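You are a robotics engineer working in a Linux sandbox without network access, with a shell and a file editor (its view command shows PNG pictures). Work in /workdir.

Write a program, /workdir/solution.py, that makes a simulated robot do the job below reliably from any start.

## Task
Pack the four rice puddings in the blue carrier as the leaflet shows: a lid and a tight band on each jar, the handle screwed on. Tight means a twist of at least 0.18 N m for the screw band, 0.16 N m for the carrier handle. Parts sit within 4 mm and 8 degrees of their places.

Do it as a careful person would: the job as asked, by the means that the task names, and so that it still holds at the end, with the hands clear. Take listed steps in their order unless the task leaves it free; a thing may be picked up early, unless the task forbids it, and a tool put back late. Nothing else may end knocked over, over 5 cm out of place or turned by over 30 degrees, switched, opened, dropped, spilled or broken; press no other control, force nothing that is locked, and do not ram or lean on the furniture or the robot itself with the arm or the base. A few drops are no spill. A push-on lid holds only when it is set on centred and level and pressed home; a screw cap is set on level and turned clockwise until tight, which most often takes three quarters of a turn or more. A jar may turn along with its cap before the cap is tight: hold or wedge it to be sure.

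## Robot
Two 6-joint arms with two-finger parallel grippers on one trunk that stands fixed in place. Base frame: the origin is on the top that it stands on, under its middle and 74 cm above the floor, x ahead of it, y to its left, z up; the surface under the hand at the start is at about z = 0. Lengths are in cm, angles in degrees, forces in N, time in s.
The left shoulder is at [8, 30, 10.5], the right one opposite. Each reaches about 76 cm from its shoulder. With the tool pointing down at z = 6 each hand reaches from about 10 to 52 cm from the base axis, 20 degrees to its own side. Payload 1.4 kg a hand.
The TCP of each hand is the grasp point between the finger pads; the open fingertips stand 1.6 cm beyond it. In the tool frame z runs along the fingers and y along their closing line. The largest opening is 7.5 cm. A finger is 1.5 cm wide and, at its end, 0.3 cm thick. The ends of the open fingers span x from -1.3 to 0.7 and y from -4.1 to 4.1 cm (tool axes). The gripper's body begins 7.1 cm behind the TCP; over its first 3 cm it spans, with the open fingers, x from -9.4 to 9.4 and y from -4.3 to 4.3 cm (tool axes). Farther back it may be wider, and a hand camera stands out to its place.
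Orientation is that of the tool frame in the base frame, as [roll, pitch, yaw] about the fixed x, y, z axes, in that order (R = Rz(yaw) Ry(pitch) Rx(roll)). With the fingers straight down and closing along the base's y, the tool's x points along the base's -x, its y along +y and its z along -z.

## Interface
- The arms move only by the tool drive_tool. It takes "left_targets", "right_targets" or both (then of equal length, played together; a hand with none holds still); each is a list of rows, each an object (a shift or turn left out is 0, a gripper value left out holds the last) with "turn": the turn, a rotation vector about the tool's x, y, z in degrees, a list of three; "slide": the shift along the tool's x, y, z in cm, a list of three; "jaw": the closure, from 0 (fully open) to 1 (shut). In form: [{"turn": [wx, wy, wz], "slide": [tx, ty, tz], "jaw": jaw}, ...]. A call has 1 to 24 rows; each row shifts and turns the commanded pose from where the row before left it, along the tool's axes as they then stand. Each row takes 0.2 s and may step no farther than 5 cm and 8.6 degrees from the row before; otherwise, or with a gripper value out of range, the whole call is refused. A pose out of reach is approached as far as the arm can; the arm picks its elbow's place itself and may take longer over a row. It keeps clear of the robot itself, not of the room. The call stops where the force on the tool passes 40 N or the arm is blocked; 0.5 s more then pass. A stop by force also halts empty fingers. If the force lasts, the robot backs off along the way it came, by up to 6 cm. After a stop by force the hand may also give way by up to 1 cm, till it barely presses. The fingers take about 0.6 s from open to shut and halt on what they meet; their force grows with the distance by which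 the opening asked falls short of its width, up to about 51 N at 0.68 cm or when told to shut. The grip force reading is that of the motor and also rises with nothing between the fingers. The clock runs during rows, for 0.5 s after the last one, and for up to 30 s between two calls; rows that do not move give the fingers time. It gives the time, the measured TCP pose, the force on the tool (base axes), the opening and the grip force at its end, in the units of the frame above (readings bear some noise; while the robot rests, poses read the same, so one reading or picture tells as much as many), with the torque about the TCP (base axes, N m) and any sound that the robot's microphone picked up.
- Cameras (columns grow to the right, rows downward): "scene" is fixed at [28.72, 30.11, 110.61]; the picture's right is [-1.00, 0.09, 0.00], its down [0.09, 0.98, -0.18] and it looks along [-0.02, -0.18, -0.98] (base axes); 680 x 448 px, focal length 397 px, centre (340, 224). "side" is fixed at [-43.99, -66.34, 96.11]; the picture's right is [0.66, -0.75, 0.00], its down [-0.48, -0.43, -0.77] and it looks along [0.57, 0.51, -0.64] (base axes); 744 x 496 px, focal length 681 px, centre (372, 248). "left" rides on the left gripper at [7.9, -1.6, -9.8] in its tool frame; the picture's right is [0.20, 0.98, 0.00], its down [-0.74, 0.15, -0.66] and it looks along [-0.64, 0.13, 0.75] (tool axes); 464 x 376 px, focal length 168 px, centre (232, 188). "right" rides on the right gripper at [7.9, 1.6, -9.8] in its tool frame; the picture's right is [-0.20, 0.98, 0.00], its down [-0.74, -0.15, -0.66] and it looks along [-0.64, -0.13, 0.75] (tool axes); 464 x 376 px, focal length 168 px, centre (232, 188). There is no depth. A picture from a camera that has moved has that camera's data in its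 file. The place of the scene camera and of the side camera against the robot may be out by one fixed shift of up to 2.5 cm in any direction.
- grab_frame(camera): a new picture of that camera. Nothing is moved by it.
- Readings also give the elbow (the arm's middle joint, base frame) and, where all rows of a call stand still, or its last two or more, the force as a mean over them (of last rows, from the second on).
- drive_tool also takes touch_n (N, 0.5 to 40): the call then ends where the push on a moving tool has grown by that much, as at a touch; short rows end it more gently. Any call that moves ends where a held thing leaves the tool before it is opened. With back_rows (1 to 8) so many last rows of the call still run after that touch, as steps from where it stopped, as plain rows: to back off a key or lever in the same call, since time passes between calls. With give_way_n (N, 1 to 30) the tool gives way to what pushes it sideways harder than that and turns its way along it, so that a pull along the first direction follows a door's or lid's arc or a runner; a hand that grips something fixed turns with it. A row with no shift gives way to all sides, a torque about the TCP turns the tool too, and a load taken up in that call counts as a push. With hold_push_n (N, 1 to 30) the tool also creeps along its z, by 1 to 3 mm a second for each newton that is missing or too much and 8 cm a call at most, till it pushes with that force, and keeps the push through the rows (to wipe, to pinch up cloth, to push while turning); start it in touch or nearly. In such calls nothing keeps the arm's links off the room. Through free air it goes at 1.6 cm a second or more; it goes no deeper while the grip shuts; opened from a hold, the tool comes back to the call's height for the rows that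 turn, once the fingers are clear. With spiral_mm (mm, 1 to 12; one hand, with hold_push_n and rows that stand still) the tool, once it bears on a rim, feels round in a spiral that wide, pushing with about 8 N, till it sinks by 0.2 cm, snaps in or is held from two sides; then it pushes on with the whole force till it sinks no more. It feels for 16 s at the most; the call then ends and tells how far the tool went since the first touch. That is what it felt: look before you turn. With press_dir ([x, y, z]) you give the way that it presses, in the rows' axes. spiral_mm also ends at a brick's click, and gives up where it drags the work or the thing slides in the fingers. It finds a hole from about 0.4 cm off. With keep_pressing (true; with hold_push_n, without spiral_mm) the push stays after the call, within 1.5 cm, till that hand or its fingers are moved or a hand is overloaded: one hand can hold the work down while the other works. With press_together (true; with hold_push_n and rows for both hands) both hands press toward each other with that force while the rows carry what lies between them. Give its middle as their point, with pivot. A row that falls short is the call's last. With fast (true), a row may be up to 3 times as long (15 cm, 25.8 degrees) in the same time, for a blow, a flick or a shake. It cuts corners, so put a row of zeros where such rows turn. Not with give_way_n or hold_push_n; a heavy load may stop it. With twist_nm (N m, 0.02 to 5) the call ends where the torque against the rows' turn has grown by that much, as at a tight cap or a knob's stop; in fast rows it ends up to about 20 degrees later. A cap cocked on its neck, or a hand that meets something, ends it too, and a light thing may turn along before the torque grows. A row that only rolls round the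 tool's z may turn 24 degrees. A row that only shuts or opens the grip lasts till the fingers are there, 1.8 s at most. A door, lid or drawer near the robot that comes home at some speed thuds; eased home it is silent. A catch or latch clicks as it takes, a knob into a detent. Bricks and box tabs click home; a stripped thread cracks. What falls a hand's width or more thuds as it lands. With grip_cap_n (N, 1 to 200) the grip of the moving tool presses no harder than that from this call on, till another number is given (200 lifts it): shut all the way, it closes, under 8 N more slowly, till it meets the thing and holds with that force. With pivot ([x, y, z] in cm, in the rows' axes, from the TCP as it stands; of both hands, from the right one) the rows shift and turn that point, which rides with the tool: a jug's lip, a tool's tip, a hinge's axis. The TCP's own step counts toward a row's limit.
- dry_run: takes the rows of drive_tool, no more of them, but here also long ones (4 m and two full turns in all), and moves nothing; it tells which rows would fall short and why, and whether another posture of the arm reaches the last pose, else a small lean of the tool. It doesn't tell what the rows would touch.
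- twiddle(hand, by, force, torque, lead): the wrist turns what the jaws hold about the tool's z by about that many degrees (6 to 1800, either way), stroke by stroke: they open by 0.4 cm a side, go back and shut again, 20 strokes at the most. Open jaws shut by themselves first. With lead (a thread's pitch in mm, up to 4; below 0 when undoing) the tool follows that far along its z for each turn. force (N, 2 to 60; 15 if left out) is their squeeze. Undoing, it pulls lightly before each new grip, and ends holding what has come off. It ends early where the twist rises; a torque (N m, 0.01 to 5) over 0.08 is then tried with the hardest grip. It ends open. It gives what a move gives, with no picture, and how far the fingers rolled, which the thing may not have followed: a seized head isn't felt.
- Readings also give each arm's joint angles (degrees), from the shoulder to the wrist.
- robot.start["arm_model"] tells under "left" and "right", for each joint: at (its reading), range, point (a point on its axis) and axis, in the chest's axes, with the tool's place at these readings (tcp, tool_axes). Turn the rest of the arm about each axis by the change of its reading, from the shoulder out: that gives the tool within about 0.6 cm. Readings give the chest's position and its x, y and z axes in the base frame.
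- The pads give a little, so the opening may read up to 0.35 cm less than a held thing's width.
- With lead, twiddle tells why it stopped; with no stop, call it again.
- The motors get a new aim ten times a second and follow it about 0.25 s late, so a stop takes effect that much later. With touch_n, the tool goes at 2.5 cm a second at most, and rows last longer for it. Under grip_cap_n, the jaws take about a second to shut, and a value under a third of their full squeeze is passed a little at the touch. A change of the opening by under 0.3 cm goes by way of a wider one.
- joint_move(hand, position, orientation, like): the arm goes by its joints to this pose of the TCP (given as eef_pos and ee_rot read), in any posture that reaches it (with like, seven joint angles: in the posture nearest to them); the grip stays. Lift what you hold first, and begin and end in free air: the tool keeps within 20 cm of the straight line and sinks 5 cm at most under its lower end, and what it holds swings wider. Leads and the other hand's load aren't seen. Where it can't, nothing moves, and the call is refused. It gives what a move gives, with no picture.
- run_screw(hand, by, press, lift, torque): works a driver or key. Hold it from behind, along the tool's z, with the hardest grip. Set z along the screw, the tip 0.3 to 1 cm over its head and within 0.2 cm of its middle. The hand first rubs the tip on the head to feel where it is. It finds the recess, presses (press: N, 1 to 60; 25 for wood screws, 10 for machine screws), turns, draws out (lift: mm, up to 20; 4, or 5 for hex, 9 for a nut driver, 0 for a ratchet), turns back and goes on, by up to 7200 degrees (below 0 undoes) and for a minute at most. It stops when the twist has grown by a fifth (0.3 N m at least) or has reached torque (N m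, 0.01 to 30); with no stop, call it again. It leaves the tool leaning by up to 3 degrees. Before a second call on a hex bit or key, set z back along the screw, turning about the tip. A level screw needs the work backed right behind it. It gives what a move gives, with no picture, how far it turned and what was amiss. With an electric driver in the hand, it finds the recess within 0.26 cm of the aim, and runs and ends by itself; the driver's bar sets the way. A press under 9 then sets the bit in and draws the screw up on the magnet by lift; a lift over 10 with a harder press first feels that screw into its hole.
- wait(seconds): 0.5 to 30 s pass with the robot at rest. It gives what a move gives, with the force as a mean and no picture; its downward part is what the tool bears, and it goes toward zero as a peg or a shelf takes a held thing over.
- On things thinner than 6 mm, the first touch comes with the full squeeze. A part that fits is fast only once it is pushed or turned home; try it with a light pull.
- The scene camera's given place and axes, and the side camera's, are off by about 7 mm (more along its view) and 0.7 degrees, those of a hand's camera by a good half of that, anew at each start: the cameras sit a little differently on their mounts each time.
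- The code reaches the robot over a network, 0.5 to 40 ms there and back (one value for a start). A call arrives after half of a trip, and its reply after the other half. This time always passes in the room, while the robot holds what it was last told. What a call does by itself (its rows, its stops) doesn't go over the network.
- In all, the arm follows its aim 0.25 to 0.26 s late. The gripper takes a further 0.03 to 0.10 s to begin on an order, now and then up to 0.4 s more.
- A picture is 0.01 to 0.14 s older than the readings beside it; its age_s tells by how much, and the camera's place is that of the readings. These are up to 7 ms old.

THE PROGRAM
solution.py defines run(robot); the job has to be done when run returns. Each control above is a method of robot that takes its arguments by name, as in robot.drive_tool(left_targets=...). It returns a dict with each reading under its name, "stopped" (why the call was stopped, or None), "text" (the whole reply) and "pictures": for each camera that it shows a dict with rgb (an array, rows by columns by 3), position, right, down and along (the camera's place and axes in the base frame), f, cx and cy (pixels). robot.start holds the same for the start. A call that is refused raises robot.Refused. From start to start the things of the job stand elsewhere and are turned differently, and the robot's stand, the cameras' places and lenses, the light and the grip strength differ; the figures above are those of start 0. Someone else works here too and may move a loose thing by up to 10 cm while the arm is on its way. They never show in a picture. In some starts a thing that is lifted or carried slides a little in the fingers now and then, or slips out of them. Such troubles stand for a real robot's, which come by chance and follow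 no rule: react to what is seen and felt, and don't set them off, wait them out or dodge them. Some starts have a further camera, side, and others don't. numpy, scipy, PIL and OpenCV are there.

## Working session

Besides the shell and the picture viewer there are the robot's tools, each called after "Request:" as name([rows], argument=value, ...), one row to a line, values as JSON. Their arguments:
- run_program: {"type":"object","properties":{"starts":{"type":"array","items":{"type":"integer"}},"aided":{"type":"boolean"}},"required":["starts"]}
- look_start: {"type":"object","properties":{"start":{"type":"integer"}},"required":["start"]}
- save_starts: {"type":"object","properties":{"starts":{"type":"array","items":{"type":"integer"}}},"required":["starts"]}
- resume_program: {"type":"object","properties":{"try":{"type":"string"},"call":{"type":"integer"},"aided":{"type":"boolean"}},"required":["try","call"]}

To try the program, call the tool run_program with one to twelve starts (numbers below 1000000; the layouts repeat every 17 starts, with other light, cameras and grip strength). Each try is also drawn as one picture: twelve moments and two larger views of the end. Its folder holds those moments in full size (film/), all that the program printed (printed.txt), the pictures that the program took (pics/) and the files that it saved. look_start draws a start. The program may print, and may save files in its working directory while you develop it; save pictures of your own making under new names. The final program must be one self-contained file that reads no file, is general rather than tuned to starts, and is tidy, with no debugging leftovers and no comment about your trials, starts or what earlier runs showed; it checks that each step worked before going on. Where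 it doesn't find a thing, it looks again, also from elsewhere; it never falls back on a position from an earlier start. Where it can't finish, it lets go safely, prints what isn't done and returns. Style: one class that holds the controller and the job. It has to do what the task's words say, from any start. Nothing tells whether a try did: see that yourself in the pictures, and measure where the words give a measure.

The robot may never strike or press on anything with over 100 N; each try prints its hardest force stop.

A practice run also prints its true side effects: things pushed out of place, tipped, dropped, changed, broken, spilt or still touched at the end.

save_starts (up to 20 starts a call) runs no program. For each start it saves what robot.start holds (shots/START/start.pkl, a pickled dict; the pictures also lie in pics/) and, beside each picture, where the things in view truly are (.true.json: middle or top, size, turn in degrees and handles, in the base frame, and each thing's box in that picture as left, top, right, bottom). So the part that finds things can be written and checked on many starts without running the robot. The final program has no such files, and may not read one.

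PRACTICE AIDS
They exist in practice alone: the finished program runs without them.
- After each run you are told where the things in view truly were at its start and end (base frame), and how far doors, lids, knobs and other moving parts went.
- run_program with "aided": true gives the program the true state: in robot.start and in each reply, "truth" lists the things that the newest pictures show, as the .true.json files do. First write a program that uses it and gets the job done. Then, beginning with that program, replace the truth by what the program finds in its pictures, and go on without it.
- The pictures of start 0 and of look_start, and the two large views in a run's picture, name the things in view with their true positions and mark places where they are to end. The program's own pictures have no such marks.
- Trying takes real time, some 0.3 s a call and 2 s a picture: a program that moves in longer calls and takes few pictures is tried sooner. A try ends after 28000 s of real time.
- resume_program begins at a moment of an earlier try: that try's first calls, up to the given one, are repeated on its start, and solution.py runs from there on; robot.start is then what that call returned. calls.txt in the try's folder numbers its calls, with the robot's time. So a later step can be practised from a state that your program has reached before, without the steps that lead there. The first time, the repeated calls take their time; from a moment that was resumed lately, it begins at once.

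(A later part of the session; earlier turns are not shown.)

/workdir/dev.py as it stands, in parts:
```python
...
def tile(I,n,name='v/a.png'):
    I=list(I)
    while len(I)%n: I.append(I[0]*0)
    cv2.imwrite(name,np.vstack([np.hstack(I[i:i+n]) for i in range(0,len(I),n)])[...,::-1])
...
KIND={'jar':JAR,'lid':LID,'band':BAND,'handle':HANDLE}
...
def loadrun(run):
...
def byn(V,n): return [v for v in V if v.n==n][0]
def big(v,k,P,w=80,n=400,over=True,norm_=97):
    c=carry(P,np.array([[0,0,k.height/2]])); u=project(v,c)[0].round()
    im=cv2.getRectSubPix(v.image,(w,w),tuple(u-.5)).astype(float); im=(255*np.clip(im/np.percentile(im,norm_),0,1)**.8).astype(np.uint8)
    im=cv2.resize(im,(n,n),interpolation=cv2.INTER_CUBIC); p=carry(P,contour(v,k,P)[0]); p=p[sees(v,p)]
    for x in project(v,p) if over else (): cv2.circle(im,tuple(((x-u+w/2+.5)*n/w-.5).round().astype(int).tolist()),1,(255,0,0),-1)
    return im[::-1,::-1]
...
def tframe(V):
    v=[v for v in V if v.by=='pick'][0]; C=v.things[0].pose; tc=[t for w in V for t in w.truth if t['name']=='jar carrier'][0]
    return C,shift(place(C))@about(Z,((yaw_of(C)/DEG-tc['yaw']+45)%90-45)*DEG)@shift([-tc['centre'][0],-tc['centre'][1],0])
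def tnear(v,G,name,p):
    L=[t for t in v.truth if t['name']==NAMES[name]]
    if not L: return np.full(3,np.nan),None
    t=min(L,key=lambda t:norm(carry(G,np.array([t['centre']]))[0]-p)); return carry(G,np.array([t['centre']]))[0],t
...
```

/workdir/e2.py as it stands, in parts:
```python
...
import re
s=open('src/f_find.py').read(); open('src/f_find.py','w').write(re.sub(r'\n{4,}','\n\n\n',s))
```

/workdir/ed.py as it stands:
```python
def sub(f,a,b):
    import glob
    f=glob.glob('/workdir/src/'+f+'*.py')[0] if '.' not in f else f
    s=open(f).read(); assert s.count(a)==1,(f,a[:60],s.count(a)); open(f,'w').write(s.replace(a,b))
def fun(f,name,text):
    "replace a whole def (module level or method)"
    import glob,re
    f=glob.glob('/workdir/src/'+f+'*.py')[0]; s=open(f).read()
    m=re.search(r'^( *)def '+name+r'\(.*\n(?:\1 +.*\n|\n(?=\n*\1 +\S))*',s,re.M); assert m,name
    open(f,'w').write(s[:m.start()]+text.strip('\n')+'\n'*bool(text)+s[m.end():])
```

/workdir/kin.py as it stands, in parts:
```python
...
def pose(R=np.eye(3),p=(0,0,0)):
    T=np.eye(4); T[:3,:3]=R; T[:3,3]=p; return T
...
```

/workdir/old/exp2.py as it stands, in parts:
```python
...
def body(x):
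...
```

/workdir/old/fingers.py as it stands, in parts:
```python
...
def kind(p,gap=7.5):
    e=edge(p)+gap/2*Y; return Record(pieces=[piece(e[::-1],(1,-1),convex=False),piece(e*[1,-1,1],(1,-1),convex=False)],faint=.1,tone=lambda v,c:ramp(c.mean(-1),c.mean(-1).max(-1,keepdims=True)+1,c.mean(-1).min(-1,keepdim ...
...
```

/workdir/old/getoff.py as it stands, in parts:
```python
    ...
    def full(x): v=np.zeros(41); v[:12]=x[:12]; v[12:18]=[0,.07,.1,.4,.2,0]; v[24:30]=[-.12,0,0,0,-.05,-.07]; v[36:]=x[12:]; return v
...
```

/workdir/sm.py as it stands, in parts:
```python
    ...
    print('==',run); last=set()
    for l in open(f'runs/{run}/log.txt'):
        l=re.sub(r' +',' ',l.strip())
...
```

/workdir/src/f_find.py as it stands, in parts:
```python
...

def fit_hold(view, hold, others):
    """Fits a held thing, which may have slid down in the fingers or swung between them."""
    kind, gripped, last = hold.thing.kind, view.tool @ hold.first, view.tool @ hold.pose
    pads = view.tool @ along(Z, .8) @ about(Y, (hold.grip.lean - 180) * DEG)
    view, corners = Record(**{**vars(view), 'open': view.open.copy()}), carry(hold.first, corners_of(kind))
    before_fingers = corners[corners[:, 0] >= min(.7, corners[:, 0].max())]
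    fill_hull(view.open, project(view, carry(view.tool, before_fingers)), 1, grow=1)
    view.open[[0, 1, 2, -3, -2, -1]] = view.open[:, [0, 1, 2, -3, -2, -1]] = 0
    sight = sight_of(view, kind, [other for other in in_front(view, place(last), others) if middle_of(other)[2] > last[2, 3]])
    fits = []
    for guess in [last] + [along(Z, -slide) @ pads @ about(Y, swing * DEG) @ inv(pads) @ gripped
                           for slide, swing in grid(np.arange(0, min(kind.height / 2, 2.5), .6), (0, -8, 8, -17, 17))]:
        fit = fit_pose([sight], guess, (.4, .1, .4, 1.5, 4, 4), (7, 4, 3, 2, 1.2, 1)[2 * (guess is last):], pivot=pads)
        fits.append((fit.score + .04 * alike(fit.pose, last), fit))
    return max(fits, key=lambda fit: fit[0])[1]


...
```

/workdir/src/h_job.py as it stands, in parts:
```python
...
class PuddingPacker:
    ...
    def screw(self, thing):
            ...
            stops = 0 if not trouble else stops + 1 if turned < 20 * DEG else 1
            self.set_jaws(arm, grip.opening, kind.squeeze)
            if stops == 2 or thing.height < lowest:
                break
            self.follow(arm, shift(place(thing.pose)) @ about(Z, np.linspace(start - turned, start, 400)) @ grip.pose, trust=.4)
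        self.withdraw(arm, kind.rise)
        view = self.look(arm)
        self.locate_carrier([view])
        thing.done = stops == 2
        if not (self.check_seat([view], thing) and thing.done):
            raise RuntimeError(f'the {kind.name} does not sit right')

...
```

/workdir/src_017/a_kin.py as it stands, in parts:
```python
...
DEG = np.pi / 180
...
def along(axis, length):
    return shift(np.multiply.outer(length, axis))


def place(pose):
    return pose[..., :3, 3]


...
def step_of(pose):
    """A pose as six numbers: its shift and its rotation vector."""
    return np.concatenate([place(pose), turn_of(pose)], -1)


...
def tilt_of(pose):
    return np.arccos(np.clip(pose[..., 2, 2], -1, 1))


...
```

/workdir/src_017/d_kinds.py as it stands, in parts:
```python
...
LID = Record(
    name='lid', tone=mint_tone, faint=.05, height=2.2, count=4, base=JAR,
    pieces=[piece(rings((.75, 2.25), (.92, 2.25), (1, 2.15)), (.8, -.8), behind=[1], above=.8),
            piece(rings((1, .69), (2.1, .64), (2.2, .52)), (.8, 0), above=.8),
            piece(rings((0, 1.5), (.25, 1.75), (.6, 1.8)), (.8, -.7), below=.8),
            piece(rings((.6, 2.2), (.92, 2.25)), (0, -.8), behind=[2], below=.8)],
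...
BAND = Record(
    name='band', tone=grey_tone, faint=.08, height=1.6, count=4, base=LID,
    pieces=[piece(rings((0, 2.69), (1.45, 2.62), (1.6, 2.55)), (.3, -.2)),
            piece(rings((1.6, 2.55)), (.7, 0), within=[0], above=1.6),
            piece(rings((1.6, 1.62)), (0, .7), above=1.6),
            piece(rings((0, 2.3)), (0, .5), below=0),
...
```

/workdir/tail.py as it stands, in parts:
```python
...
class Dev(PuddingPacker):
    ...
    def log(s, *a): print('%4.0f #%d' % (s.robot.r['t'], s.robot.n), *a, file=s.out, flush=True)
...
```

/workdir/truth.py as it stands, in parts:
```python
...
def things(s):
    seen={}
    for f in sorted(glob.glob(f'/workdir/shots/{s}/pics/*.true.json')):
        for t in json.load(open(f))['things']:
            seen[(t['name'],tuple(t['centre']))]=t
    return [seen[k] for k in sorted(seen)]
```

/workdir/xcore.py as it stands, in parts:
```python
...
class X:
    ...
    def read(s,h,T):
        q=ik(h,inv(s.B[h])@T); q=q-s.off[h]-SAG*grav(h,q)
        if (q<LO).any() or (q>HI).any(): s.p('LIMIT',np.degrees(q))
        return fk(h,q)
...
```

```bash
cd /workdir && n=$(grep -n "does not go" runs/018_start40/log.txt | cut -d: -f1); sed -n "$((n-62)),$((n+22))p" runs/018_start40/log.txt | sed 's/  */ /g' | cut -c1-150
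```

```text
 508 #341 low cmd -0.45 [ 0.1 0.02 -0.14] F [2.1, 1.3, 2.5]
 508 #341 lower True
 508 #342 hold 0.74 n162 [ 0.14 -0.04 -0.02] [-0.3 0.2 -0.3] gap 5.14 tilt 0.4 TRUE d[-0.09 -0.1 0.09] z7.9 tilt 0 yaw 140.0
 512 #343 stroke right None 100 total 100 z 9.09 M [-0.02, 0.01, 0.04] F [2.5, 1.9, 0.2] 5.14
 515 #346 measure band 0.83 n156 [ 0.04 0.12 -0.04] tilt 1.2 TRUE d[-0. -0.21 0.01] z7.8 tilt 0 yaw 41.0
 521 #350 carrier 0.71 n756 [ 0.1 0.04 -0.03] 0.0 [([37.8, -3.8, 2.0], 99.0)]
 526 #353 grip 5.21 27.1 [-0.01 0.04 -0.03]
 534 #355 stroke right None 185 total 284 z 8.91 M [-0.09, 0.05, 0.05] F [-0.6, -0.3, 0.2] 5.21
 543 #360 grip 5.24 28.5 [-0.13 0.18 -0.1 ]
 550 #362 stroke right stopped in r 178 total 462 z 8.68 M [-0.05, -0.03, -0.1] F [2.7, 1.7, 1.6] 5.23
 559 #365 grip 5.2 28.0 [-0.1 0.02 -0.04]
 560 #366 stroke right stopped in r 12 total 474 z 8.69 M [0.06, -0.02, 0.0] F [-3.3, -1.3, 0.2] 5.09
 563 #369 carrier 0.68 n770 [-0. -0.04 -0.05] -0.1 [([37.8, -3.8, 2.0], 99.0)]
 563 #369 measure band 0.74 n161 [ 0.02 -0.01 -0.11] tilt 0.5 TRUE d[ 0.02 -0.06 0.01] z7.4 tilt 0 yaw 40.0
 563 #369 PICK band right lean 26 cost 0.5 [ 54.6 -36.16 0. ] t0 seat 3 [40.95 1.46 6.7 ] t0 [-8. 36. -8. 34. 1. -2.]
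 567 #372 measure band 0.80 n154 [-0.12 -0. -0. ] tilt 0.0 TRUE d[ 0.07 -0. 0. ] z0.8 tilt 0 yaw 159.0
 572 #376 grip 5.07 26.6 [-0.08 -0.22 -0.09]
 578 #380 hold 0.52 n166 [ 0.51 0.03 -0.28] [-0.1 -5.9 0.1] gap 5.06 tilt 5.0 TRUE d[-0.02 -0.3 0.13] z9.6 tilt 7 yaw -159.0
 578 #380 carrier 0.59 n666 [-0.15 -0. -0.06] 0.2 [([37.8, -3.8, 2.0], 99.0)]
 580 #381 low cmd 1.80 [ 0.33 -0.07 1.85] F [-1.6, -1.1, -1.0]
 582 #382 low cmd 1.30 [ 0.26 -0.11 1.48] F [0.9, 1.0, 0.2]
 583 #383 low cmd 1.48 [ 0.12 -0.1 1.17] F [1.5, 1.4, 0.8]
 584 #384 low cmd 1.17 [ 0.08 -0.07 1.14] F [0.9, 2.0, 1.0]
 585 #385 low cmd -0.45 [0.06 0.23 0.95] F [0.5, 0.5, 5.1]
 595 #387 stir [0.13 0.32 0.92] F [-0.7, 0.3, 3.5]
 595 #387 lower False
 595 #388 hold 0.55 n166 [ 0.33 0.04 -0.04] [-0.2 -7.7 0.2] gap 5.06 tilt 3.9 TRUE d[ 0.06 -0.21 -0.01] z9.1 tilt 7 yaw -159.0
 598 #392 hold 0.58 n163 [ 0.39 0.06 -0.09] [-0.3 -7.7 0.2] gap 5.06 tilt 0.4 TRUE d[-0.08 -0.33 0.01] z10.6 tilt 10 yaw -158.0
 598 #392 carrier 0.61 n578 [-0.04 0.03 -0.04] -0.0 [([37.8, -3.8, 2.0], 99.0)]
 600 #393 low cmd 1.80 [-0.19 0.18 1.48] F [7.1, 6.4, 2.6]
 601 #394 low cmd 1.30 [-0.11 0.09 1.36] F [1.3, 1.6, 2.1]
 602 #395 low cmd 1.36 [-0.11 0.09 1.36] F [2.1, 1.5, 0.7]
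 602 #396 low cmd 1.36 [-0.11 0.06 1.36] F [0.1, 0.0, 0.4]
 604 #397 low cmd -0.45 [-0.03 0.21 1.14] F [0.4, 0.5, 4.9]
 614 #399 stir [0.15 0.29 1.1 ] F [-2.7, -2.5, 2.4]
 614 #399 lower False
 614 #400 hold 0.52 n166 [ 0.37 0.06 -0.03] [-0.4 -8.8 0.1] gap 5.06 tilt 3.0 TRUE d[-0.09 -0.12 -0. ] z9.1 tilt 8 yaw -159.0
 618 #404 hold 0.58 n165 [ 0.4 0.08 -0.07] [-0.4 -8.7 0.1] gap 5.06 tilt 0.2 TRUE d[-0. -0.31 -0.08] z10.8 tilt 10 yaw -159.0
 618 #404 carrier 0.63 n569 [-0.03 0.07 -0.03] 0.1 [([37.8, -3.8, 2.0], 99.0)]
 619 #405 low cmd 1.80 [-0.03 0. 1.74] F [1.1, 1.6, 0.3]
 620 #406 low cmd 1.30 [0.03 0.05 1.38] F [1.7, 1.4, 1.5]
 622 #407 low cmd -0.45 [0.02 0.08 1.16] F [1.0, 1.8, 6.0]
 632 #409 stir [0.07 0.26 1.1 ] F [-1.5, -3.0, 2.1]
 632 #409 lower False
 632 #410 hold 0.53 n166 [ 0.38 0.08 -0.04] [-0.4 -9.3 0.1] gap 5.06 tilt 2.5 TRUE d[ 0.03 -0.28 0.03] z9.1 tilt 8 yaw -159.0
 635 #414 hold 0.57 n165 [ 0.37 0.09 -0.02] [-0.4 -9.5 0.2] gap 5.06 tilt 0.5 TRUE d[ 0.09 -0.29 -0.12] z10.5 tilt 10 yaw -159.0
 635 #414 carrier 0.62 n579 [-0.06 0.03 -0.04] 0.1 [([37.8, -3.8, 2.0], 99.0)]
 636 #415 low cmd 1.80 [ 0.16 -0. 1.99] F [1.0, 1.4, 0.9]
 637 #416 low cmd 1.30 [ 0.12 -0.01 1.39] F [1.5, 1.8, 1.8]
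 639 #417 low cmd -0.45 [ 0.09 -0.02 1.15] F [0.3, 0.9, 6.7]
 649 #419 stir [0.31 0.13 0.87] F [-1.0, -1.8, 2.4]
 649 #419 lower False
 649 #420 hold 0.51 n166 [0.35 0.07 0.02] [ -0.4 -10.5 0.1] gap 5.06 tilt 3.4 TRUE d[-0.1 -0.01 -0.06] z8.8 tilt 8 yaw -159.0
 652 #424 hold 0.57 n166 [0.33 0.08 0.02] [ -0.3 -10.4 0.1] gap 5.06 tilt 0.4 TRUE d[-0.14 -0.04 -0.07] z10.7 tilt 10 yaw -158.0
 652 #424 carrier 0.58 n569 [ 0.08 -0.09 -0.03] -0.3 [([37.8, -3.8, 2.0], 99.0)]
 654 #425 low cmd 1.80 [-0.04 0.13 1.59] F [1.8, 2.1, 0.6]
 654 #426 low cmd 1.30 [-0.07 0.1 1.45] F [1.8, 2.0, 2.5]
 655 #427 low cmd 1.45 [-0.06 0.1 1.45] F [1.5, 2.2, 1.2]
 657 #428 low cmd -0.45 [-0.08 0.1 1.26] F [3.8, 3.7, 7.8]
 667 #430 stir [0.08 0.31 1.15] F [-6.9, -5.1, 0.9]
 667 #430 lower False
 667 #431 hold 0.53 n167 [0.33 0.07 0.05] [ -0.3 -11.3 0.1] gap 5.06 tilt 3.4 TRUE d[ 0.06 -0.16 -0.02] z9.1 tilt 7 yaw -159.0
 669 #432 SETBACK RuntimeError('the band does not go into its place')
 673 #435 hold 0.52 n167 [0.25 0.07 0.11] [ -0.2 -11.2 0.2] gap 5.06 tilt 0.7 TRUE d[ 0.16 -0.15 -0.42] z2.9 tilt 10 yaw -164.0
 674 #436 low cmd 1.60 [-0.01 0.05 1.71] F [0.1, -0.4, 0.6]
 676 #437 low cmd 1.10 [0.01 0.1 1.18] F [0.4, 0.3, 0.5]
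 677 #438 low cmd -0.45 [-0.06 -0.07 0.37] F [-3.0, -3.3, 9.0]
 687 #440 stir [0.01 0.19 0.33] F [0.0, -0.9, 8.4]
 687 #440 lower False
 687 #441 hold 0.66 n171 [ 0.41 -0.05 -0.1 ] [ -0.6 -11.2 -0.7] gap 5.08 tilt 0.5 TRUE d[-0.04 -0.1 -0.09] z0.8 tilt 1 yaw -163.0
 690 #445 hold 0.71 n171 [ 0.38 -0.06 -0.06] [ -0.9 -11.7 -1.2] gap 5.08 tilt 1.0 TRUE d[-0.04 -0.08 -0.18] z2.9 tilt 1 yaw -162.0
 691 #446 low cmd 1.60 [0.17 0.11 1.93] F [0.1, 0.3, 0.6]
 692 #447 low cmd 1.10 [ 0.04 -0.01 1.14] F [-1.3, 0.4, 0.2]
 694 #448 low cmd -0.45 [0.09 0.04 0.12] F [0.2, -0.4, 5.3]
 694 #448 lower True
 694 #449 hold 0.67 n173 [ 0.38 -0.06 -0.07] [ -1. -11.4 -1.4] gap 5.08 tilt 0.3 TRUE d[ 0.04 -0.11 -0.12] z0.8 tilt 1 yaw -161.0
 733 #487 carrier 0.70 n4043 [ 0.08 0.02 -0.03] 0.1 [([37.8, -3.8, 2.0], 99.0)]
 733 #487 measure band 0.78 n658 [ 0.07 -0.03 -0.09] tilt 1.5 TRUE d[ 0.02 0. -0.01] z7.4 tilt 0 yaw 95.0
 733 #487 measure band 0.72 n562 [ 0.07 -0.01 -0.13] tilt 1.7 TRUE d[-0.01 -0.06 0.03] z7.4 tilt 0 yaw 40.0
 733 #487 measure band 0.73 n586 [ 0.05 0.07 -0.14] tilt 1.2 TRUE d[-0.02 -0.09 0.04] z7.4 tilt 0 yaw -168.0
 733 #487 measure lid 0.84 n352 [0.08 0.19 0.17] tilt 1.5 TRUE d[-0.04 -0.06 -0.17] z8.1 tilt 0 yaw 8.0
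 733 #487 STOCK bo(34,23 t0 0.95) bo(34,-36 t0 0.90) ha(33,-48 t0 0.82) ba(22,-12 t0 0.78) cpu 14 [0, 0]
 733 #487 PICK band left lean 26 cost 0.5 [ 22.09 -12.29 -0. ] t0 seat 3 [40.82 1.54 6.7 ] t0 [-68. 27. 4. 30. -4. 5.]
 753 #490 measure band 0.64 n157 [ 0. 0.11 -0. ] tilt 0.0 TRUE d[ 0.04 -0.15 0.01] z0.8 tilt 0 yaw -161.0
 758 #494 grip 5.23 29.3 [ 0.1 0.06 -0.07]
```

```bash
cd /workdir; cat > t44.py <<'E'
from dev import *
A,V=loadrun('018_start40'); I=[]
for n in (340,380,392,404,445):
    v=[v for v in V if v.n<=n and v.by in('approach','put')][-1]; w=[x for x in V if x.n>v.n][0]
    t=min([t for t in w.things if t.kind is BAND],key=lambda t:norm(place(t.pose)-place(v.tool)))
    I+=[big(v,BAND,t.pose,100,380,False)]
tile(I,3)
E
python t44.py
```

```text
(no output)
```

View /workdir/v/a.png

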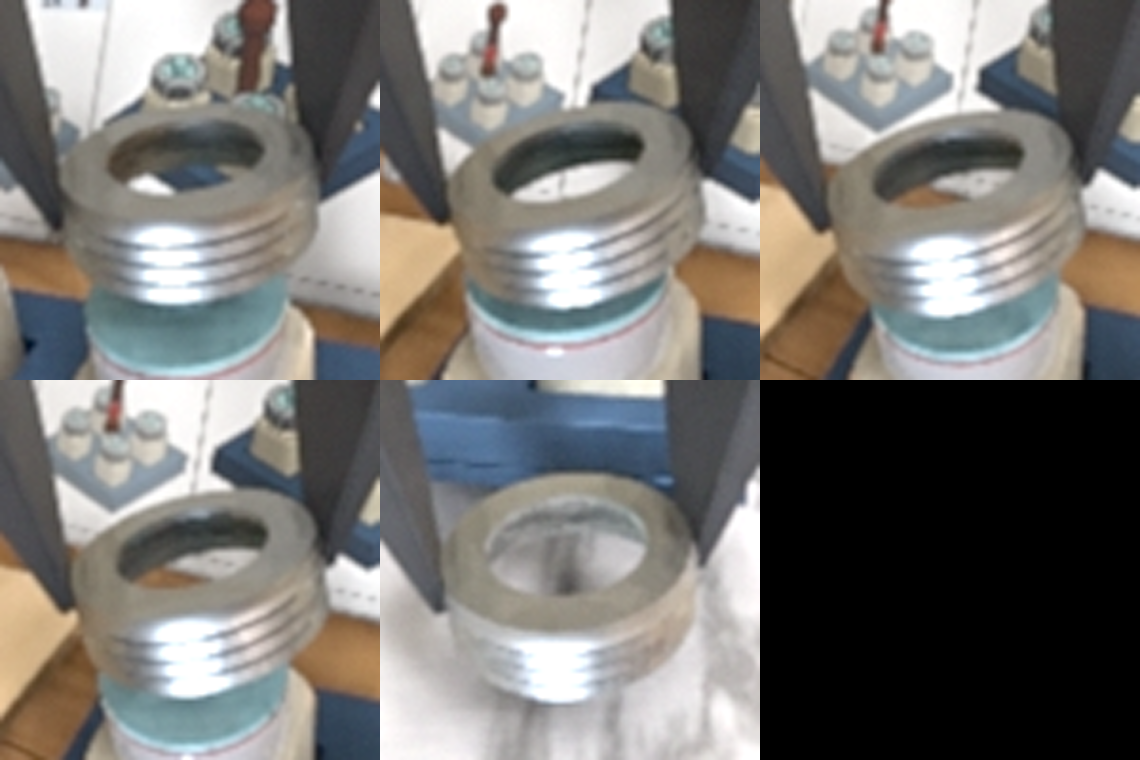

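```bash
cd /workdir && cat > t45.py <<'E'
"in-hand fits on recorded approach views: tilt/position error against truth for several roll spreads"
from dev import *
import re
src=open('src/f_find.py').read(); body=re.search(r'def fit_hold.*?\n\n\n',src,re.S).group(0); F={}
for r in (1.5,4,8):
    exec(body.replace('1.5, 4, 4',f'{r}, 4, 4').replace('def fit_hold','def fh')); F[r]=fh
R=[]
for run in sys.argv[1:]:
    A,V=loadrun(run); C,G=tframe(V); L=open(f'runs/{run}/log.txt').read().split('\n'); kind=None
    for l in L:
        w=l.split()
        if len(w)>2 and w[2]=='PICK': kind=KIND[w[3]]; g=[g for g in kind.grips if g.lean==float(w[6])][0]; hold=Record(thing=Record(kind=kind),grip=g,first=inv(g.pose),pose=inv(g.pose))
        if len(w)>2 and w[2]=='hold' and kind is BAND or len(w)>2 and w[2]=='hold' and kind is LID:
            v=byn(V,int(w[1][1:]))
            if v.by!='approach': continue
            row=[]
            for r in F:
                f=F[r](v,hold,[t for t in v.things if t.seat is not None]); p=place(f.pose@along(Z,kind.height/2)); c,t=tnear(v,G,kind.name,p)
                if t is None: break
                d=step_of(g.pose@inv(v.tool)@f.pose); row.append((f.score,tilt_of(f.pose)/DEG-t['tilt'],norm((c-p)[:2]),d[3]/DEG))
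            else:
                R.append((kind.name,row))
                if abs(np.array(row)[:,1]).max()>3.5 or abs(row[2][3])>3: print(run,v.n,kind.name,'gap',v.gap,'true',t['tilt'],np.array(row).round(1).tolist())
for k in('lid','band'):
    a=np.array([r for n,r in R if n==k]); print(k,len(a)); print(np.sqrt((a**2).mean(0)))
E
python t45.py 018_start4{0,1,2,3} 018_start3{5,6,7,8}
```

```text
018_start40 219 lid gap 1.27 true 1 [[0.7, -0.5, 0.2, 0.0], [0.7, 6.9, 0.4, -0.3], [0.7, 0.1, 0.2, -0.7]]
018_start40 380 band gap 5.06 true 7 [[0.5, -6.3, 0.2, -0.1], [0.7, -1.9, 0.1, -4.9], [0.7, -0.2, 0.1, -6.6]]
018_start40 392 band gap 5.06 true 10 [[0.6, -9.8, 0.2, -0.2], [0.6, -1.3, 0.2, -4.5], [0.7, -0.3, 0.2, -5.9]]
018_start40 404 band gap 5.06 true 10 [[0.6, -9.6, 0.3, 0.0], [0.6, -0.0, 0.1, -5.0], [0.7, 0.7, 0.1, -6.4]]
018_start40 414 band gap 5.06 true 10 [[0.5, -3.1, 0.3, -0.3], [0.6, -0.0, 0.2, -5.0], [0.7, 0.6, 0.2, -6.2]]
018_start40 424 band gap 5.06 true 10 [[0.5, -9.5, 0.1, -0.0], [0.6, -0.2, 0.1, -4.5], [0.7, 0.7, 0.1, -5.8]]
018_start40 435 band gap 5.06 true 10 [[0.5, -6.3, 0.2, -0.1], [0.6, -1.4, 0.1, -4.1], [0.6, -0.8, 0.1, -5.7]]
018_start42 235 lid gap 1.27 true 3 [[0.8, -2.1, 0.1, -0.4], [0.8, -0.8, 0.1, -1.8], [0.8, 0.4, 0.1, -3.1]]
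018_start35 207 lid gap 1.26 true 0 [[0.8, 0.3, 0.1, 0.0], [0.8, 0.4, 0.1, 0.1], [0.7, 8.0, 0.2, 1.0]]
lid 35
[[0.82 0.92 0.16 0.11]
 [0.82 1.4  0.17 0.53]
 [0.82 1.51 0.16 0.9 ]]
band 44
[[0.74 2.92 0.16 0.22]
 [0.75 0.56 0.14 1.78]
 [0.75 0.44 0.14 2.32]]
```

```bash
cd /workdir && cat > t46.py <<'E'
import glob,re,numpy as np,sys
T={'band':[],'handle':[]}; n=0
for f in sorted(glob.glob(sys.argv[1]+'/log.txt')):
    kind=None; last=None
    for l in open(f):
        w=l.split()
        if w[2]=='PICK' or w[2]=='END':
            if last: T[kind].append(last)
            kind=w[3]; last=None
        if w[2]=='stroke':
            n+=1; tot=float(w[w.index('total')+1]); last=tot
            if w[4]!='None' and tot<(400 if kind=='band' else 1350): print(f[5:17],' '.join(w[:16]))
    if last: T[kind].append(last)
for k in T: print(k,len(T[k]),np.percentile(T[k],[0,2,10,50,90,100]))
print(n)
E
python t46.py 'runs/01[4578]_start*'; cat src/a_kin.py src/e_cal.py
```

```text
017_start32/ 1738 #1144 stroke left stopped in r 2 total 460 z 8.81 M [-0.05, -0.02, -0.04]
017_start32/ 1743 #1148 stroke left stopped in r 6 total 466 z 8.76 M [0.03, -0.04, 0.04]
"""Packs four rice puddings into the carrier: jars, then lids, then screw bands, then the handle.

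The hand cameras survey the table, and the carrier's edges serve as the pattern by which each arm
is calibrated. Every part is then measured before it is gripped, in the fingers, and once it is set.
Lengths are in cm, poses are 4 x 4 matrices, and most helpers take whole stacks of them.
"""
from types import SimpleNamespace as Record

import cv2
import numpy as np
from numpy.linalg import inv, norm
from scipy.ndimage import binary_opening, distance_transform_edt, map_coordinates
from scipy.spatial.transform import Rotation

DEG = np.pi / 180
X, Y, Z = np.eye(3)


# ---------------------------------------------------------------------------------------- poses

def shift(offset):
    offset = np.asarray(offset, float)
    pose = np.broadcast_to(np.eye(4), offset.shape[:-1] + (4, 4)).copy()
    pose[..., :3, 3] = offset
    return pose


def spin(vector):
    """The pose that turns by a rotation vector."""
    vector = np.array(vector, float)
    pose = shift(0 * vector)
    if vector.size:
        pose[..., :3, :3] = Rotation.from_rotvec(vector.reshape(-1, 3)).as_matrix().reshape(vector.shape + (3,))
    return pose


def about(axis, angle):
    return spin(np.multiply.outer(angle, axis))


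def along(axis, length):
    return shift(np.multiply.outer(length, axis))


def place(pose):
    return pose[..., :3, 3]


def turn_of(pose):
    return Rotation.from_matrix(pose[..., :3, :3].reshape(-1, 3, 3)).as_rotvec().reshape(pose.shape[:-2] + (3,))


def step_of(pose):
    """A pose as six numbers: its shift and its rotation vector."""
    return np.concatenate([place(pose), turn_of(pose)], -1)


def pose_of(step):
    return shift(step[..., :3]) @ spin(step[..., 3:])


def carry(pose, points):
    return points @ np.swapaxes(pose[..., :3, :3], -1, -2) + pose[..., None, :3, 3]


def tilt_of(pose):
    return np.arccos(np.clip(pose[..., 2, 2], -1, 1))


def is_level(pose):
    return np.sin(tilt_of(pose)) < 2 * DEG


def yaw_of(pose):
    return np.arctan2(pose[..., 1, 0], pose[..., 0, 0])


def alike(pose, other):
    step = step_of(inv(pose) @ other)
    return norm(step[:3]) < .9 and norm(step[3:]) < 8 * DEG


def unit(vector):
    return vector / (norm(vector, axis=-1, keepdims=True) + 1e-12)


def grid(*axes):
    return np.stack(np.meshgrid(*axes, indexing='ij'), -1).reshape(-1, len(axes)).astype(float)


# ----------------------------------------------------------------------------------------- arms

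JOINT_AXES = np.array([Z, Y, Y, Y, Z, X])
JOINT_PLACES = np.array([[0, 0, 0], [2, 0, 0], [0, 0, 26.4], [24.5, 0, 6], [7.4, 0, 0], [0, 0, 0]])
WRIST_TO_TOOL = shift([16.63, 0, -4.4]) @ about(Y, 90 * DEG)
JOINT_LOW = np.array([-140, -85, -66, -85, -85, -115]) * DEG
JOINT_HIGH = np.array([140, 115, 82, 85, 85, 115]) * DEG
LINK_MASSES = np.array([0, 1.2, 0.9, 0.45, 0.4, 0.6])
LINK_CENTRES = np.array([[0, 0, 0], [0, 0, 13], [12, 0, 5], [4, 0, 2], [3, 0, 0], [8, 0, 0]])

# An arm's errors: its base, its joints' zeros, its camera's mount, sag per N m, and play.
BASE, ZEROS, MOUNT, SAG, PLAY = range(5)
ERROR_UNITS = np.array([[1] * 3 + [DEG] * 3, [DEG] * 6, [1] * 3 + [DEG] * 3, [DEG] * 6, [DEG] * 6])
USUAL_ERRORS = ERROR_UNITS * [[0] * 6, [0] * 6, [0] * 6, [0, .07, .1, .4, .2, 0], [-.12, 0, 0, 0, -.05, -.07]]
ERROR_SPREAD = ERROR_UNITS * [[1, 1, .4, .5, .5, .01], [.6, .6, .6, 3, 2, 3], [.25, .25, .45, .3, .3, .3],
                              [.001, .03, .04, .15, .1, .001], [.04, .02, .02, .02, .04, .04]]


def link_frames(joints):
    """The frames of the six links and of the tool, seen from the arm's base."""
    links = shift(JOINT_PLACES) @ spin(joints[..., None] * JOINT_AXES)
    frames = [links[..., 0, :, :]]
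    for i in range(1, 6):
        frames.append(frames[-1] @ links[..., i, :, :])
    return np.stack(frames + [frames[-1] @ WRIST_TO_TOOL], -3)


def tool_frame(joints):
    return link_frames(joints)[..., 6, :, :]


def solve_joints(tool):
    """Inverse of tool_frame. A pose out of reach gives an elbow beyond its limit."""
    wrist = tool @ inv(WRIST_TO_TOOL)
    x, y, z = np.moveaxis(place(wrist), -1, 0)
    swing = np.arctan2(y, x)
    local = about(Z, -swing) @ wrist
    pitch = np.arctan2(-local[..., 2, 0], local[..., 0, 0])
    out, up = np.hypot(x, y) - 2 - 7.4 * np.cos(pitch), z + 7.4 * np.sin(pitch)
    upper, fore = 26.4, np.hypot(24.5, 6)
    bend = np.arccos(np.clip((out ** 2 + up ** 2 - upper ** 2 - fore ** 2) / (2 * upper * fore), -1, 1))
    shoulder = np.arctan2(out, up) - np.arctan2(fore * np.sin(bend), upper + fore * np.cos(bend))
    elbow = bend - np.arctan2(24.5, 6)
    return np.stack([swing, shoulder, elbow, pitch - shoulder - elbow, np.arcsin(np.clip(local[..., 1, 0], -1, 1)),
                     np.arctan2(-local[..., 1, 2], local[..., 1, 1])], -1)


def joint_errors(errors, joints, play=0.0):
    """How far the true joints lie from the motors' readings."""
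    frames = link_frames(joints)[..., :6, :, :]
    centres = carry(frames, LINK_CENTRES[:, None])[..., 0, :]
    outer = np.triu(np.ones((6, 6))) * LINK_MASSES
    moments = outer @ centres - outer.sum(1)[:, None] * place(frames)
    axes = (frames[..., :3, :3] @ JOINT_AXES[..., None])[..., 0]
    torques = (np.cross(moments, -0.0981 * Z) * axes).sum(-1)
    return errors[ZEROS] + errors[SAG] * torques + errors[PLAY] * play


def true_tool(arm, joints, play=0.0, errors=None):
    """Where the tool truly is at these motor readings."""
    errors = arm.errors if errors is None else errors
    return arm.base @ pose_of(errors[BASE]) @ tool_frame(joints + joint_errors(errors, joints, play))


def motor_joints(arm, tool):
    """The motor readings that truly put the tool at this pose."""
    joints = solve_joints(inv(arm.base @ pose_of(arm.errors[BASE])) @ tool)
    return joints - joint_errors(arm.errors, joints - arm.errors[ZEROS])


def joint_room(joints):
    """The angle left to the nearest joint limit."""
    return np.minimum(joints - JOINT_LOW, JOINT_HIGH - joints).min(-1)


# Balls (x, y, z, radius) that cover the arm. A finger's y is counted from its pad.
FINGER_BALLS = np.array([(x, r, z, r) for z, r, xs in [
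    (1.42, .18, (-.62, 0, .52)), (.7, .25, (-1.3, -.4, .45)), (-.2, .35, (-2, -.8, .35)),
    (-1.5, .55, (-2.8, -1.3, .15)), (-3, .85, (-3.8, -2, -.15)), (-5.2, 1.75, (-7.2, -4.1, -1))] for x in xs])
PALM_BALLS = np.array([(x, y, -7.9, 1.4) for x in (-8, -5.3, -2.7, 0) for y in (-3, 0, 3)]
                      + [(-4.4, 0, z, 3.2) for z in (-11, -15, -19)]
                      + [(2, 0, -12, 1.6), (5, 0, -12, 1.6), (8.5, -1.7, -10.5, 2.2), (8.5, 1.7, -10.5, 2.2)])
LINK_BALLS = [(4, [(0, 0, 5.5, 3.2), (0, 0, 8, 3.4)]), (3, [(0, 0, 0, 4), (3, 0, 5, 4)]),
              (2, [(0, 0, 0, 5), (6, 0, 6, 4), (12, 0, 6, 3.5), (18, 0, 6, 3.5)]),
              (1, [(0, 0, 7, 4), (0, 0, 13, 4), (0, 0, 19, 4)])]


def hand_balls(gap):
    sides = np.repeat([.5, -.5, 0], [len(FINGER_BALLS), len(FINGER_BALLS), len(PALM_BALLS)])
    shut = np.vstack([FINGER_BALLS, FINGER_BALLS * [1, -1, 1, 1], PALM_BALLS])
    return shut + np.multiply.outer(gap, np.outer(sides, [0, 1, 0, 0]))


def arm_balls(arm, joints, gap):
    """The centres and radii of the balls that cover the hand and the links."""
    frames = arm.base @ pose_of(arm.errors[BASE]) @ link_frames(joints + joint_errors(arm.errors, joints))
    groups = [(6, hand_balls(gap))] + [(link, np.array(balls)) for link, balls in LINK_BALLS]
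    centres = [carry(frames[..., link, :, :], balls[..., :3]) for link, balls in groups]
    return np.concatenate(centres, -2), np.vstack([hand_balls(0)] + [balls for _, balls in LINK_BALLS])[:, 3]


# ---------------------------------------------------------------------------------- calibration

def aim_view(view):
    """Gives a view the pose that its arm's calibration tells."""
    arm = view.arm
    view.tool = true_tool(arm, view.joints, view.play)
    view.eye = view.tool @ arm.mount @ pose_of(arm.errors[MOUNT])


def plane(low, high, cell, height):
    xs, ys = np.arange(low[0], high[0], cell), np.arange(low[1], high[1], cell)
    return grid(xs, ys, (height,)).reshape(len(xs), len(ys), 3)


def best_rectangle(votes, points, half, turns):
    """The place and turn of the rectangle that has most of the votes inside it and fewest around it."""
    cell = points[1, 0, 0] - points[0, 0, 0]
    reach = np.ceil((norm(half) + 3) / cell) * cell
    around = plane((-reach, -reach), (reach + cell / 2, reach + cell / 2), cell, 0)
    best = []
    for turn in turns:
        outside = (abs(carry(about(Z, -turn), around))[..., :2] - half).max(-1)
        stencil = np.where(outside < 0, 1.0, -1.0 * (outside < 2)) / (outside < 0).sum()
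        score = cv2.filter2D(votes.astype(np.float32), -1, stencil, borderType=cv2.BORDER_CONSTANT)
        best.append((score.max(), shift(points.reshape(-1, 3)[score.argmax()] * [1, 1, 0]) @ about(Z, turn)))
    return max(best, key=lambda found: found[0])


def spot_carrier(views, low=(0, -50), high=(70, 50)):
    points = plane(low, high, .5, 2)
    seen = [sees(view, points) for view in views]
    votes = sum(s * blue_tone(*tint(sample(v.image, project(v, points)), v.arm.white)) for v, s in zip(views, seen))
    return best_rectangle((votes + .05) / (sum(seen) + .1 * len(views)), points, (9.8, 9.8), np.arange(0, 90, 5) * DEG)[1]


def solve_errors(arms, views, carrier):
    """Finds the arms' errors and the carrier's pose that explain where each view saw the carrier."""
    spread = np.r_[5, 5, 10 * DEG, np.tile(ERROR_SPREAD.ravel(), len(arms))]
    slack = np.diag((ERROR_UNITS[BASE] * [.04, .04, .04, .08, .08, .08]) ** 2)
    groups = [[view for view in views if view.arm is arm] for arm in arms]
    views = sum(groups, [])
    whiten = np.array([inv(np.linalg.cholesky(inv(view.certainty) / 4 + slack)) for view in views])
    sightings = np.array([view.carrier for view in views])

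    def unpack(guess):
        values = guess * spread
        moved = shift([values[0], values[1], 0]) @ carrier @ about(Z, values[2])
        return moved, USUAL_ERRORS + values[3:].reshape(len(arms), 5, 6)

    def misfit(guess):
        moved, errors = unpack(guess)
        eyes = [true_tool(arm, np.array([v.joints for v in group]), np.array([v.play for v in group]), own)
                @ arm.mount @ pose_of(own[MOUNT]) for arm, group, own in zip(arms, groups, errors) if group]
        return (whiten @ step_of(inv(moved) @ np.concatenate(eyes) @ sightings)[..., None])[..., 0]

    guess, weights = np.zeros(len(spread)), np.full(len(views), 1e-2)
    for scale in (30, 15, 8, 5, 4, 4, 4):
        now = misfit(guess)
        slopes = np.stack([(misfit(guess + 1e-4 * e) - now).ravel() / 1e-4 for e in np.eye(len(guess))], 1)
        weighted = slopes.T * weights.repeat(6)
        guess -= np.linalg.solve(weighted @ slopes + np.eye(len(guess)), weighted @ now.ravel() + guess)
        misses = norm(misfit(guess), axis=1)
        weights = 1 / (1 + (misses / scale) ** 2) ** 2 * (4 / scale) ** 2
    moved, errors = unpack(guess)
    for arm, own in zip(arms, errors):
        arm.errors = own
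    for view, miss in zip(views, misses):
        view.miss = miss
    return moved


def calibrate(arms, views, carrier):
    """Calibrates the arms on the carrier's edges, and gives the carrier's pose."""
    for reaches in ((8, 6, 5, 4, 3, 3, 2, 1.2, 1), (4, 3, 2, 1.2, 1), (2, 1.2, 1)):
        for view in views:
            view.miss = np.inf
            if sees(view, carry(carrier, CARRIER.pieces[1].corners * [.7, .7, 1])).sum() < 3:
                continue
            guess = spot_carrier([view], place(carrier) - 20, place(carrier) + 20) if reaches[0] > 4 else carrier
            fit = fit_pose([sight_of(view, CARRIER)], guess, (3, 3, 3, 5, 5, 8), reaches)
            if fit.score > .42 and fit.share > .5:
                view.carrier, view.certainty, view.miss = inv(view.eye) @ fit.pose, fit.certainty, 0.0
            view.score = fit.score
        usable = [view for view in views if view.miss == 0]
        if usable:
            carrier = solve_errors(arms, usable, carrier)
        for view in views:
            aim_view(view)
    return carrier


def carrier_postures(view, carrier, dice):
    """Ten safe postures, as unlike as can be, in which the camera of this view sees the whole carrier."""
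    arm, marks = view.arm, carry(carrier, grid((-10.5, 0, 10.5), (-10.5, 0, 10.5), (3,)))
    joints = dice.uniform([-80, -30, -50, 25, -45, -110], [15, 50, 45, 82, 45, 110], (16000, 6)) * DEG * arm.mirror
    tools = np.concatenate([true_tool(arm, batch) for batch in np.split(joints, 8)])
    seen = carry(view.tool @ inv(tools), marks)
    joints = joints[(sees(view, seen).sum(1) >= 8) & (norm(seen[:, 4] - place(view.eye), axis=1) < 38) & (tools[:, 2, 2] < -.6)]
    centres, radii = arm_balls(arm, joints, 7.5)
    x, y, z = np.moveaxis(centres, -1, 0)
    safe = (((z - radii)[:, :-3].min(1) > 15.5) & ((x + radii - .5 * z).max(1) < marks[:, 0].max())
            & ((abs(y) + radii).max(1) < 48) & ((np.hypot(x, y) - radii).min(1) > 10)
            & ((norm(centres[..., :2] - arm.base[:2, 3], axis=2) - radii)[:, :-9].min(1) > 12))
    for centre, radius in zip(*arm_balls(arm.other, arm.other.joints, 7.5)):
        safe &= (norm(centres - centre, axis=2) - radii).min(1) > radius + 6
    joints, chosen = joints[safe][:300], [arm.joints]
    for _ in range(min(10, len(joints))):
        chosen.append(joints[norm((joints[:, None] - chosen) * [1, 1, 1, 1, 1, .7], axis=2).min(1).argmax()])
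    return sorted(chosen[1:], key=lambda posture: posture[5])Traceback (most recent call last):
  File "/workdir/t46.py", line 8, in <module>
    if last: T[kind].append(last)
             ~^^^^^^
KeyError: 'jar'
```

```bash
cd /workdir && sed -i "s/T={'band':\[\],'handle':\[\]}/T={'band':[],'handle':[],'jar':[0],'lid':[0]}/" t46.py && python t46.py 'runs/01[4578]_start*'; awk 'length>125' src/*.py | wc -l;  awk 'length>120' src/*.py | wc -l; cat src/*.py | wc -l
```

```text
017_start32/ 1738 #1144 stroke left stopped in r 2 total 460 z 8.81 M [-0.05, -0.02, -0.04]
017_start32/ 1743 #1148 stroke left stopped in r 6 total 466 z 8.76 M [0.03, -0.04, 0.04]
band 141 [462. 462. 464. 467. 475. 551.]
handle 36 [1438. 1438. 1440. 1443. 1447. 1532.]
jar 2 [  0.     9.32  46.6  233.   419.4  466.  ]
lid 1 [0. 0. 0. 0. 0. 0.]
1045
10
28
1634
```

```bash
cd /workdir && python - <<'E'
from ed import *
sub('f',"(.4, .1, .4, 1.5, 4, 4), (7, 4, 3, 2, 1.2, 1)[2 * (guess is last):], pivot=pads)","spread, (7, 4, 3, 2, 1.2, 1)[2 * (guess is last):], pivot=pads)")
sub('f',"""    fits = []
    for guess in [last]""","""    fits, spread = [], (.4, .1, .4, 8 if kind is BAND else 1.5, 4, 4)
    for guess in [last]""")
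sub('f','''"""Fits a held thing, which may have slid down in the fingers or swung between them."""''','''"""Fits a held thing, which may have slid down in the fingers or swung between them; a band may also sit askew."""''')
sub('h',"thing.done = stops == 2\n","thing.done = stops == 2 and thing.height < .3 * kind.travel\n")
E
cat t6.py truth.py; python - <<'E'
from truth import *
import numpy as np
np.set_printoptions(precision=0,suppress=True,linewidth=200)
print(things(0)[:1] if isinstance(things(0),list) else list(things(0).items())[:1])
E
```

```text
from dev import *
def simulate(A,th,cl,C,kinds=PARTS):
    for kind in kinds:
        print('|',end='')
        for it in range(9):
            tg={i:C@shift(s) for i,s in enumerate(kind.seats) if not any(t.kind is kind and t.seat==i for t in th)}
            if not tg: break
            m=choose_move(A,th,cl,[t for t in th if t.kind is kind and t.seat is None],tg)
            if m is None: print('NONE',end=' '); break
            a=m.arm; a.other.joints=a.other.parked; tool=m.thing.pose@about(Z,m.yaw)@m.grip.pose; g=hover_over(a,tool,m.thing.pose,kind.rise); G=m.goal
            if g is None: print('NOHOVER',end=' '); a.failures.append(tool); continue
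            p=find_paths(room_around(a,th,cl),a,g,m.grip.opening); a.joints=g
            room=room_around(a,without(th,m.thing),cl); r2=room_around(a,without(th,m.thing,*stacked_at(th,G.pose)),cl); tool=G.pose@about(Z,grip_choices(r2,a,kind,G.pose)[1][[e is m.grip for e in kind.grips].index(True)])@m.grip.pose
            g=raised(a,tool,(kind.entry+2.8)*Z); H=inv(m.grip.pose); p2=find_paths(room,a,g,m.grip.width,carry(H,corners_of(kind)[::4]),H[:3,2] if kind is JAR else None); a.joints=raised(a,tool,kind.rise*Z)
            print('%s%d:%.0f%s%s%s'%(a.name[0],m.grip.lean,m.cost,('R%s t%.0f'%(place(G.pose)[:2].round(),tilt_of(G.pose)/DEG))*(G.seat is None),'!'*(not p),'?'*(not p2))+('h%.0f'%true_tool(a,np.array(p2[0]))[:,2,3].max() if p2 and kind is JAR else '')+('s%d'%max(5*len(longest_stroke(room_around(b,without(th,m.thing,*stacked_at(th,G.pose)),cl),b,G.pose,e.pose,e.opening)) for b in A for e in kind.grips[1:5]) if 0 else ''),end=' ')
            m.thing.pose,m.thing.seat=G.rest if G.seat is None else G.pose,G.seat
def setup(run):
    A,V,T,C=loadcal(run); th=loadthings(run,C); cl=clutter_distances(V,th)
    for t in th: t.seat=None
    for a,b,s in((A[0],A[1],1),(A[1],A[0],-1)): a.other=b; a.parked=a.joints=PARKED*[s,1,1,1,s,s]; a.failures=[]
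    return A,th,cl,C
if __name__=='__main__':
  for run in sys.argv[1:]:
    run=run.replace('runs/',''); S=setup(run); t0=time.time(); print(run[9:],end=' '); simulate(*S); print('%.0fs'%(time.time()-t0))
import json,glob
def things(s):
    seen={}
    for f in sorted(glob.glob(f'/workdir/shots/{s}/pics/*.true.json')):
        for t in json.load(open(f))['things']:
            seen[(t['name'],tuple(t['centre']))]=t
    return [seen[k] for k in sorted(seen)]
[{'name': 'carrier handle', 'centre': [36.1, -38.2, 1.7], 'size': [3.6, 3.6, 12.2], 'yaw': 2.0, 'tilt': 87, 'foot_top_z': [-1.0, 4.3], 'box': [520, 345, 590, 391]}]
```

```bash
cd /workdir && cat > t47.py <<'E'
from truth import *
import numpy as np, cv2, pickle
im=np.full((700,1500,3),255,np.uint8); col={'jar':(0,140,255),'lid':(0,200,0),'band':(120,120,120),'handle':(0,0,200),'carrier':(255,0,0)}
P=[]; sep={}
for s in range(17):
    T=things(s); nap=[t for t in T if t['name']=='napkin']; o=np.array(nap[0]['centre'][:2])-[34.5,-57.9] if nap else None
    L=[(t['name'].split()[-1],np.array(t['centre']),t['tilt']) for t in T if t['name'].split()[-1] in col]
    print(s,None if o is None else o.round(),[(c[:2].round().tolist(),t) for k,c,t in L if k in('carrier','handle')],len(L),end='; ')
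    for k,c,t in L:
        P.append((s,k,c,t,o)); cv2.circle(im,(int(750-10*c[1]),int(680-10*c[0])),7,col[k],-1 if t<60 else 2)
        for k2,c2,t2 in L:
            if c is not c2: sep[k,k2]=min(sep.get((k,k2),99),np.linalg.norm((c-c2)[:2]))
for y in(30,-30): cv2.circle(im,(750-10*y,620),45,(0,0,0),2); cv2.circle(im,(750-10*y,620),550,(0,0,0),1)
cv2.imwrite('v/a.png',cv2.resize(im,None,fx=.6,fy=.6,interpolation=cv2.INTER_AREA)); print(); print({k:round(v,1) for k,v in sep.items() if k[0]<=k[1]}); pickle.dump(P,open('pool.pkl','wb'))
E
python t47.py | sed 's/np.float64//g'
```

```text
0 None [([36.0, -38.0], 87), ([30.0, 12.0], 0)] 14; 1 None [([22.0, -10.0], 0), ([40.0, 6.0], 0)] 14; 2 None [([16.0, -18.0], 0), ([41.0, 11.0], 0)] 14; 3 None [([16.0, -19.0], 87), ([37.0, 4.0], 0)] 14; 4 None [([33.0, 1.0], 0), ([39.0, 16.0], 0)] 14; 5 None [([27.0, -4.0], 0), ([41.0, 12.0], 0)] 14; 6 [  0. -10.] [([33.0, -48.0], 0), ([38.0, -4.0], 0)] 14; 7 [ 0. 20.] [([38.0, -11.0], 0), ([38.0, 21.0], 0)] 14; 8 None [([35.0, -38.0], 87), ([23.0, 14.0], 0)] 14; 9 None [([50.0, -5.0], 0), ([34.0, 5.0], 0)] 14; 10 None [([34.0, -43.0], 0), ([35.0, 6.0], 0)] 14; 11 None [([41.0, -47.0], 87), ([36.0, 3.0], 0)] 14; 12 None [([36.0, -44.0], 0), ([40.0, 5.0], 0)] 14; 13 [  0. -10.] [([42.0, -35.0], 0), ([35.0, -8.0], 0)] 14; 14 [  0. -10.] [([53.0, -33.0], 0), ([36.0, -7.0], 0)] 14; 15 None [([37.0, -10.0], 0), ([36.0, 16.0], 0)] 14; 16 None [([35.0, -30.0], 0), ([20.0, 1.0], 0)] 14; 
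{('handle', 'jar'): (21.3), ('handle', 'lid'): (6.4), ('carrier', 'handle'): (16.2), ('carrier', 'jar'): (15.3), ('carrier', 'lid'): (14.1), ('jar', 'jar'): (8.0), ('jar', 'lid'): (8.0), ('lid', 'lid'): (7.5), ('band', 'handle'): (7.7), ('band', 'carrier'): (16.2), ('band', 'jar'): (9.7), ('band', 'lid'): (6.5), ('band', 'band'): (8.6)}
```

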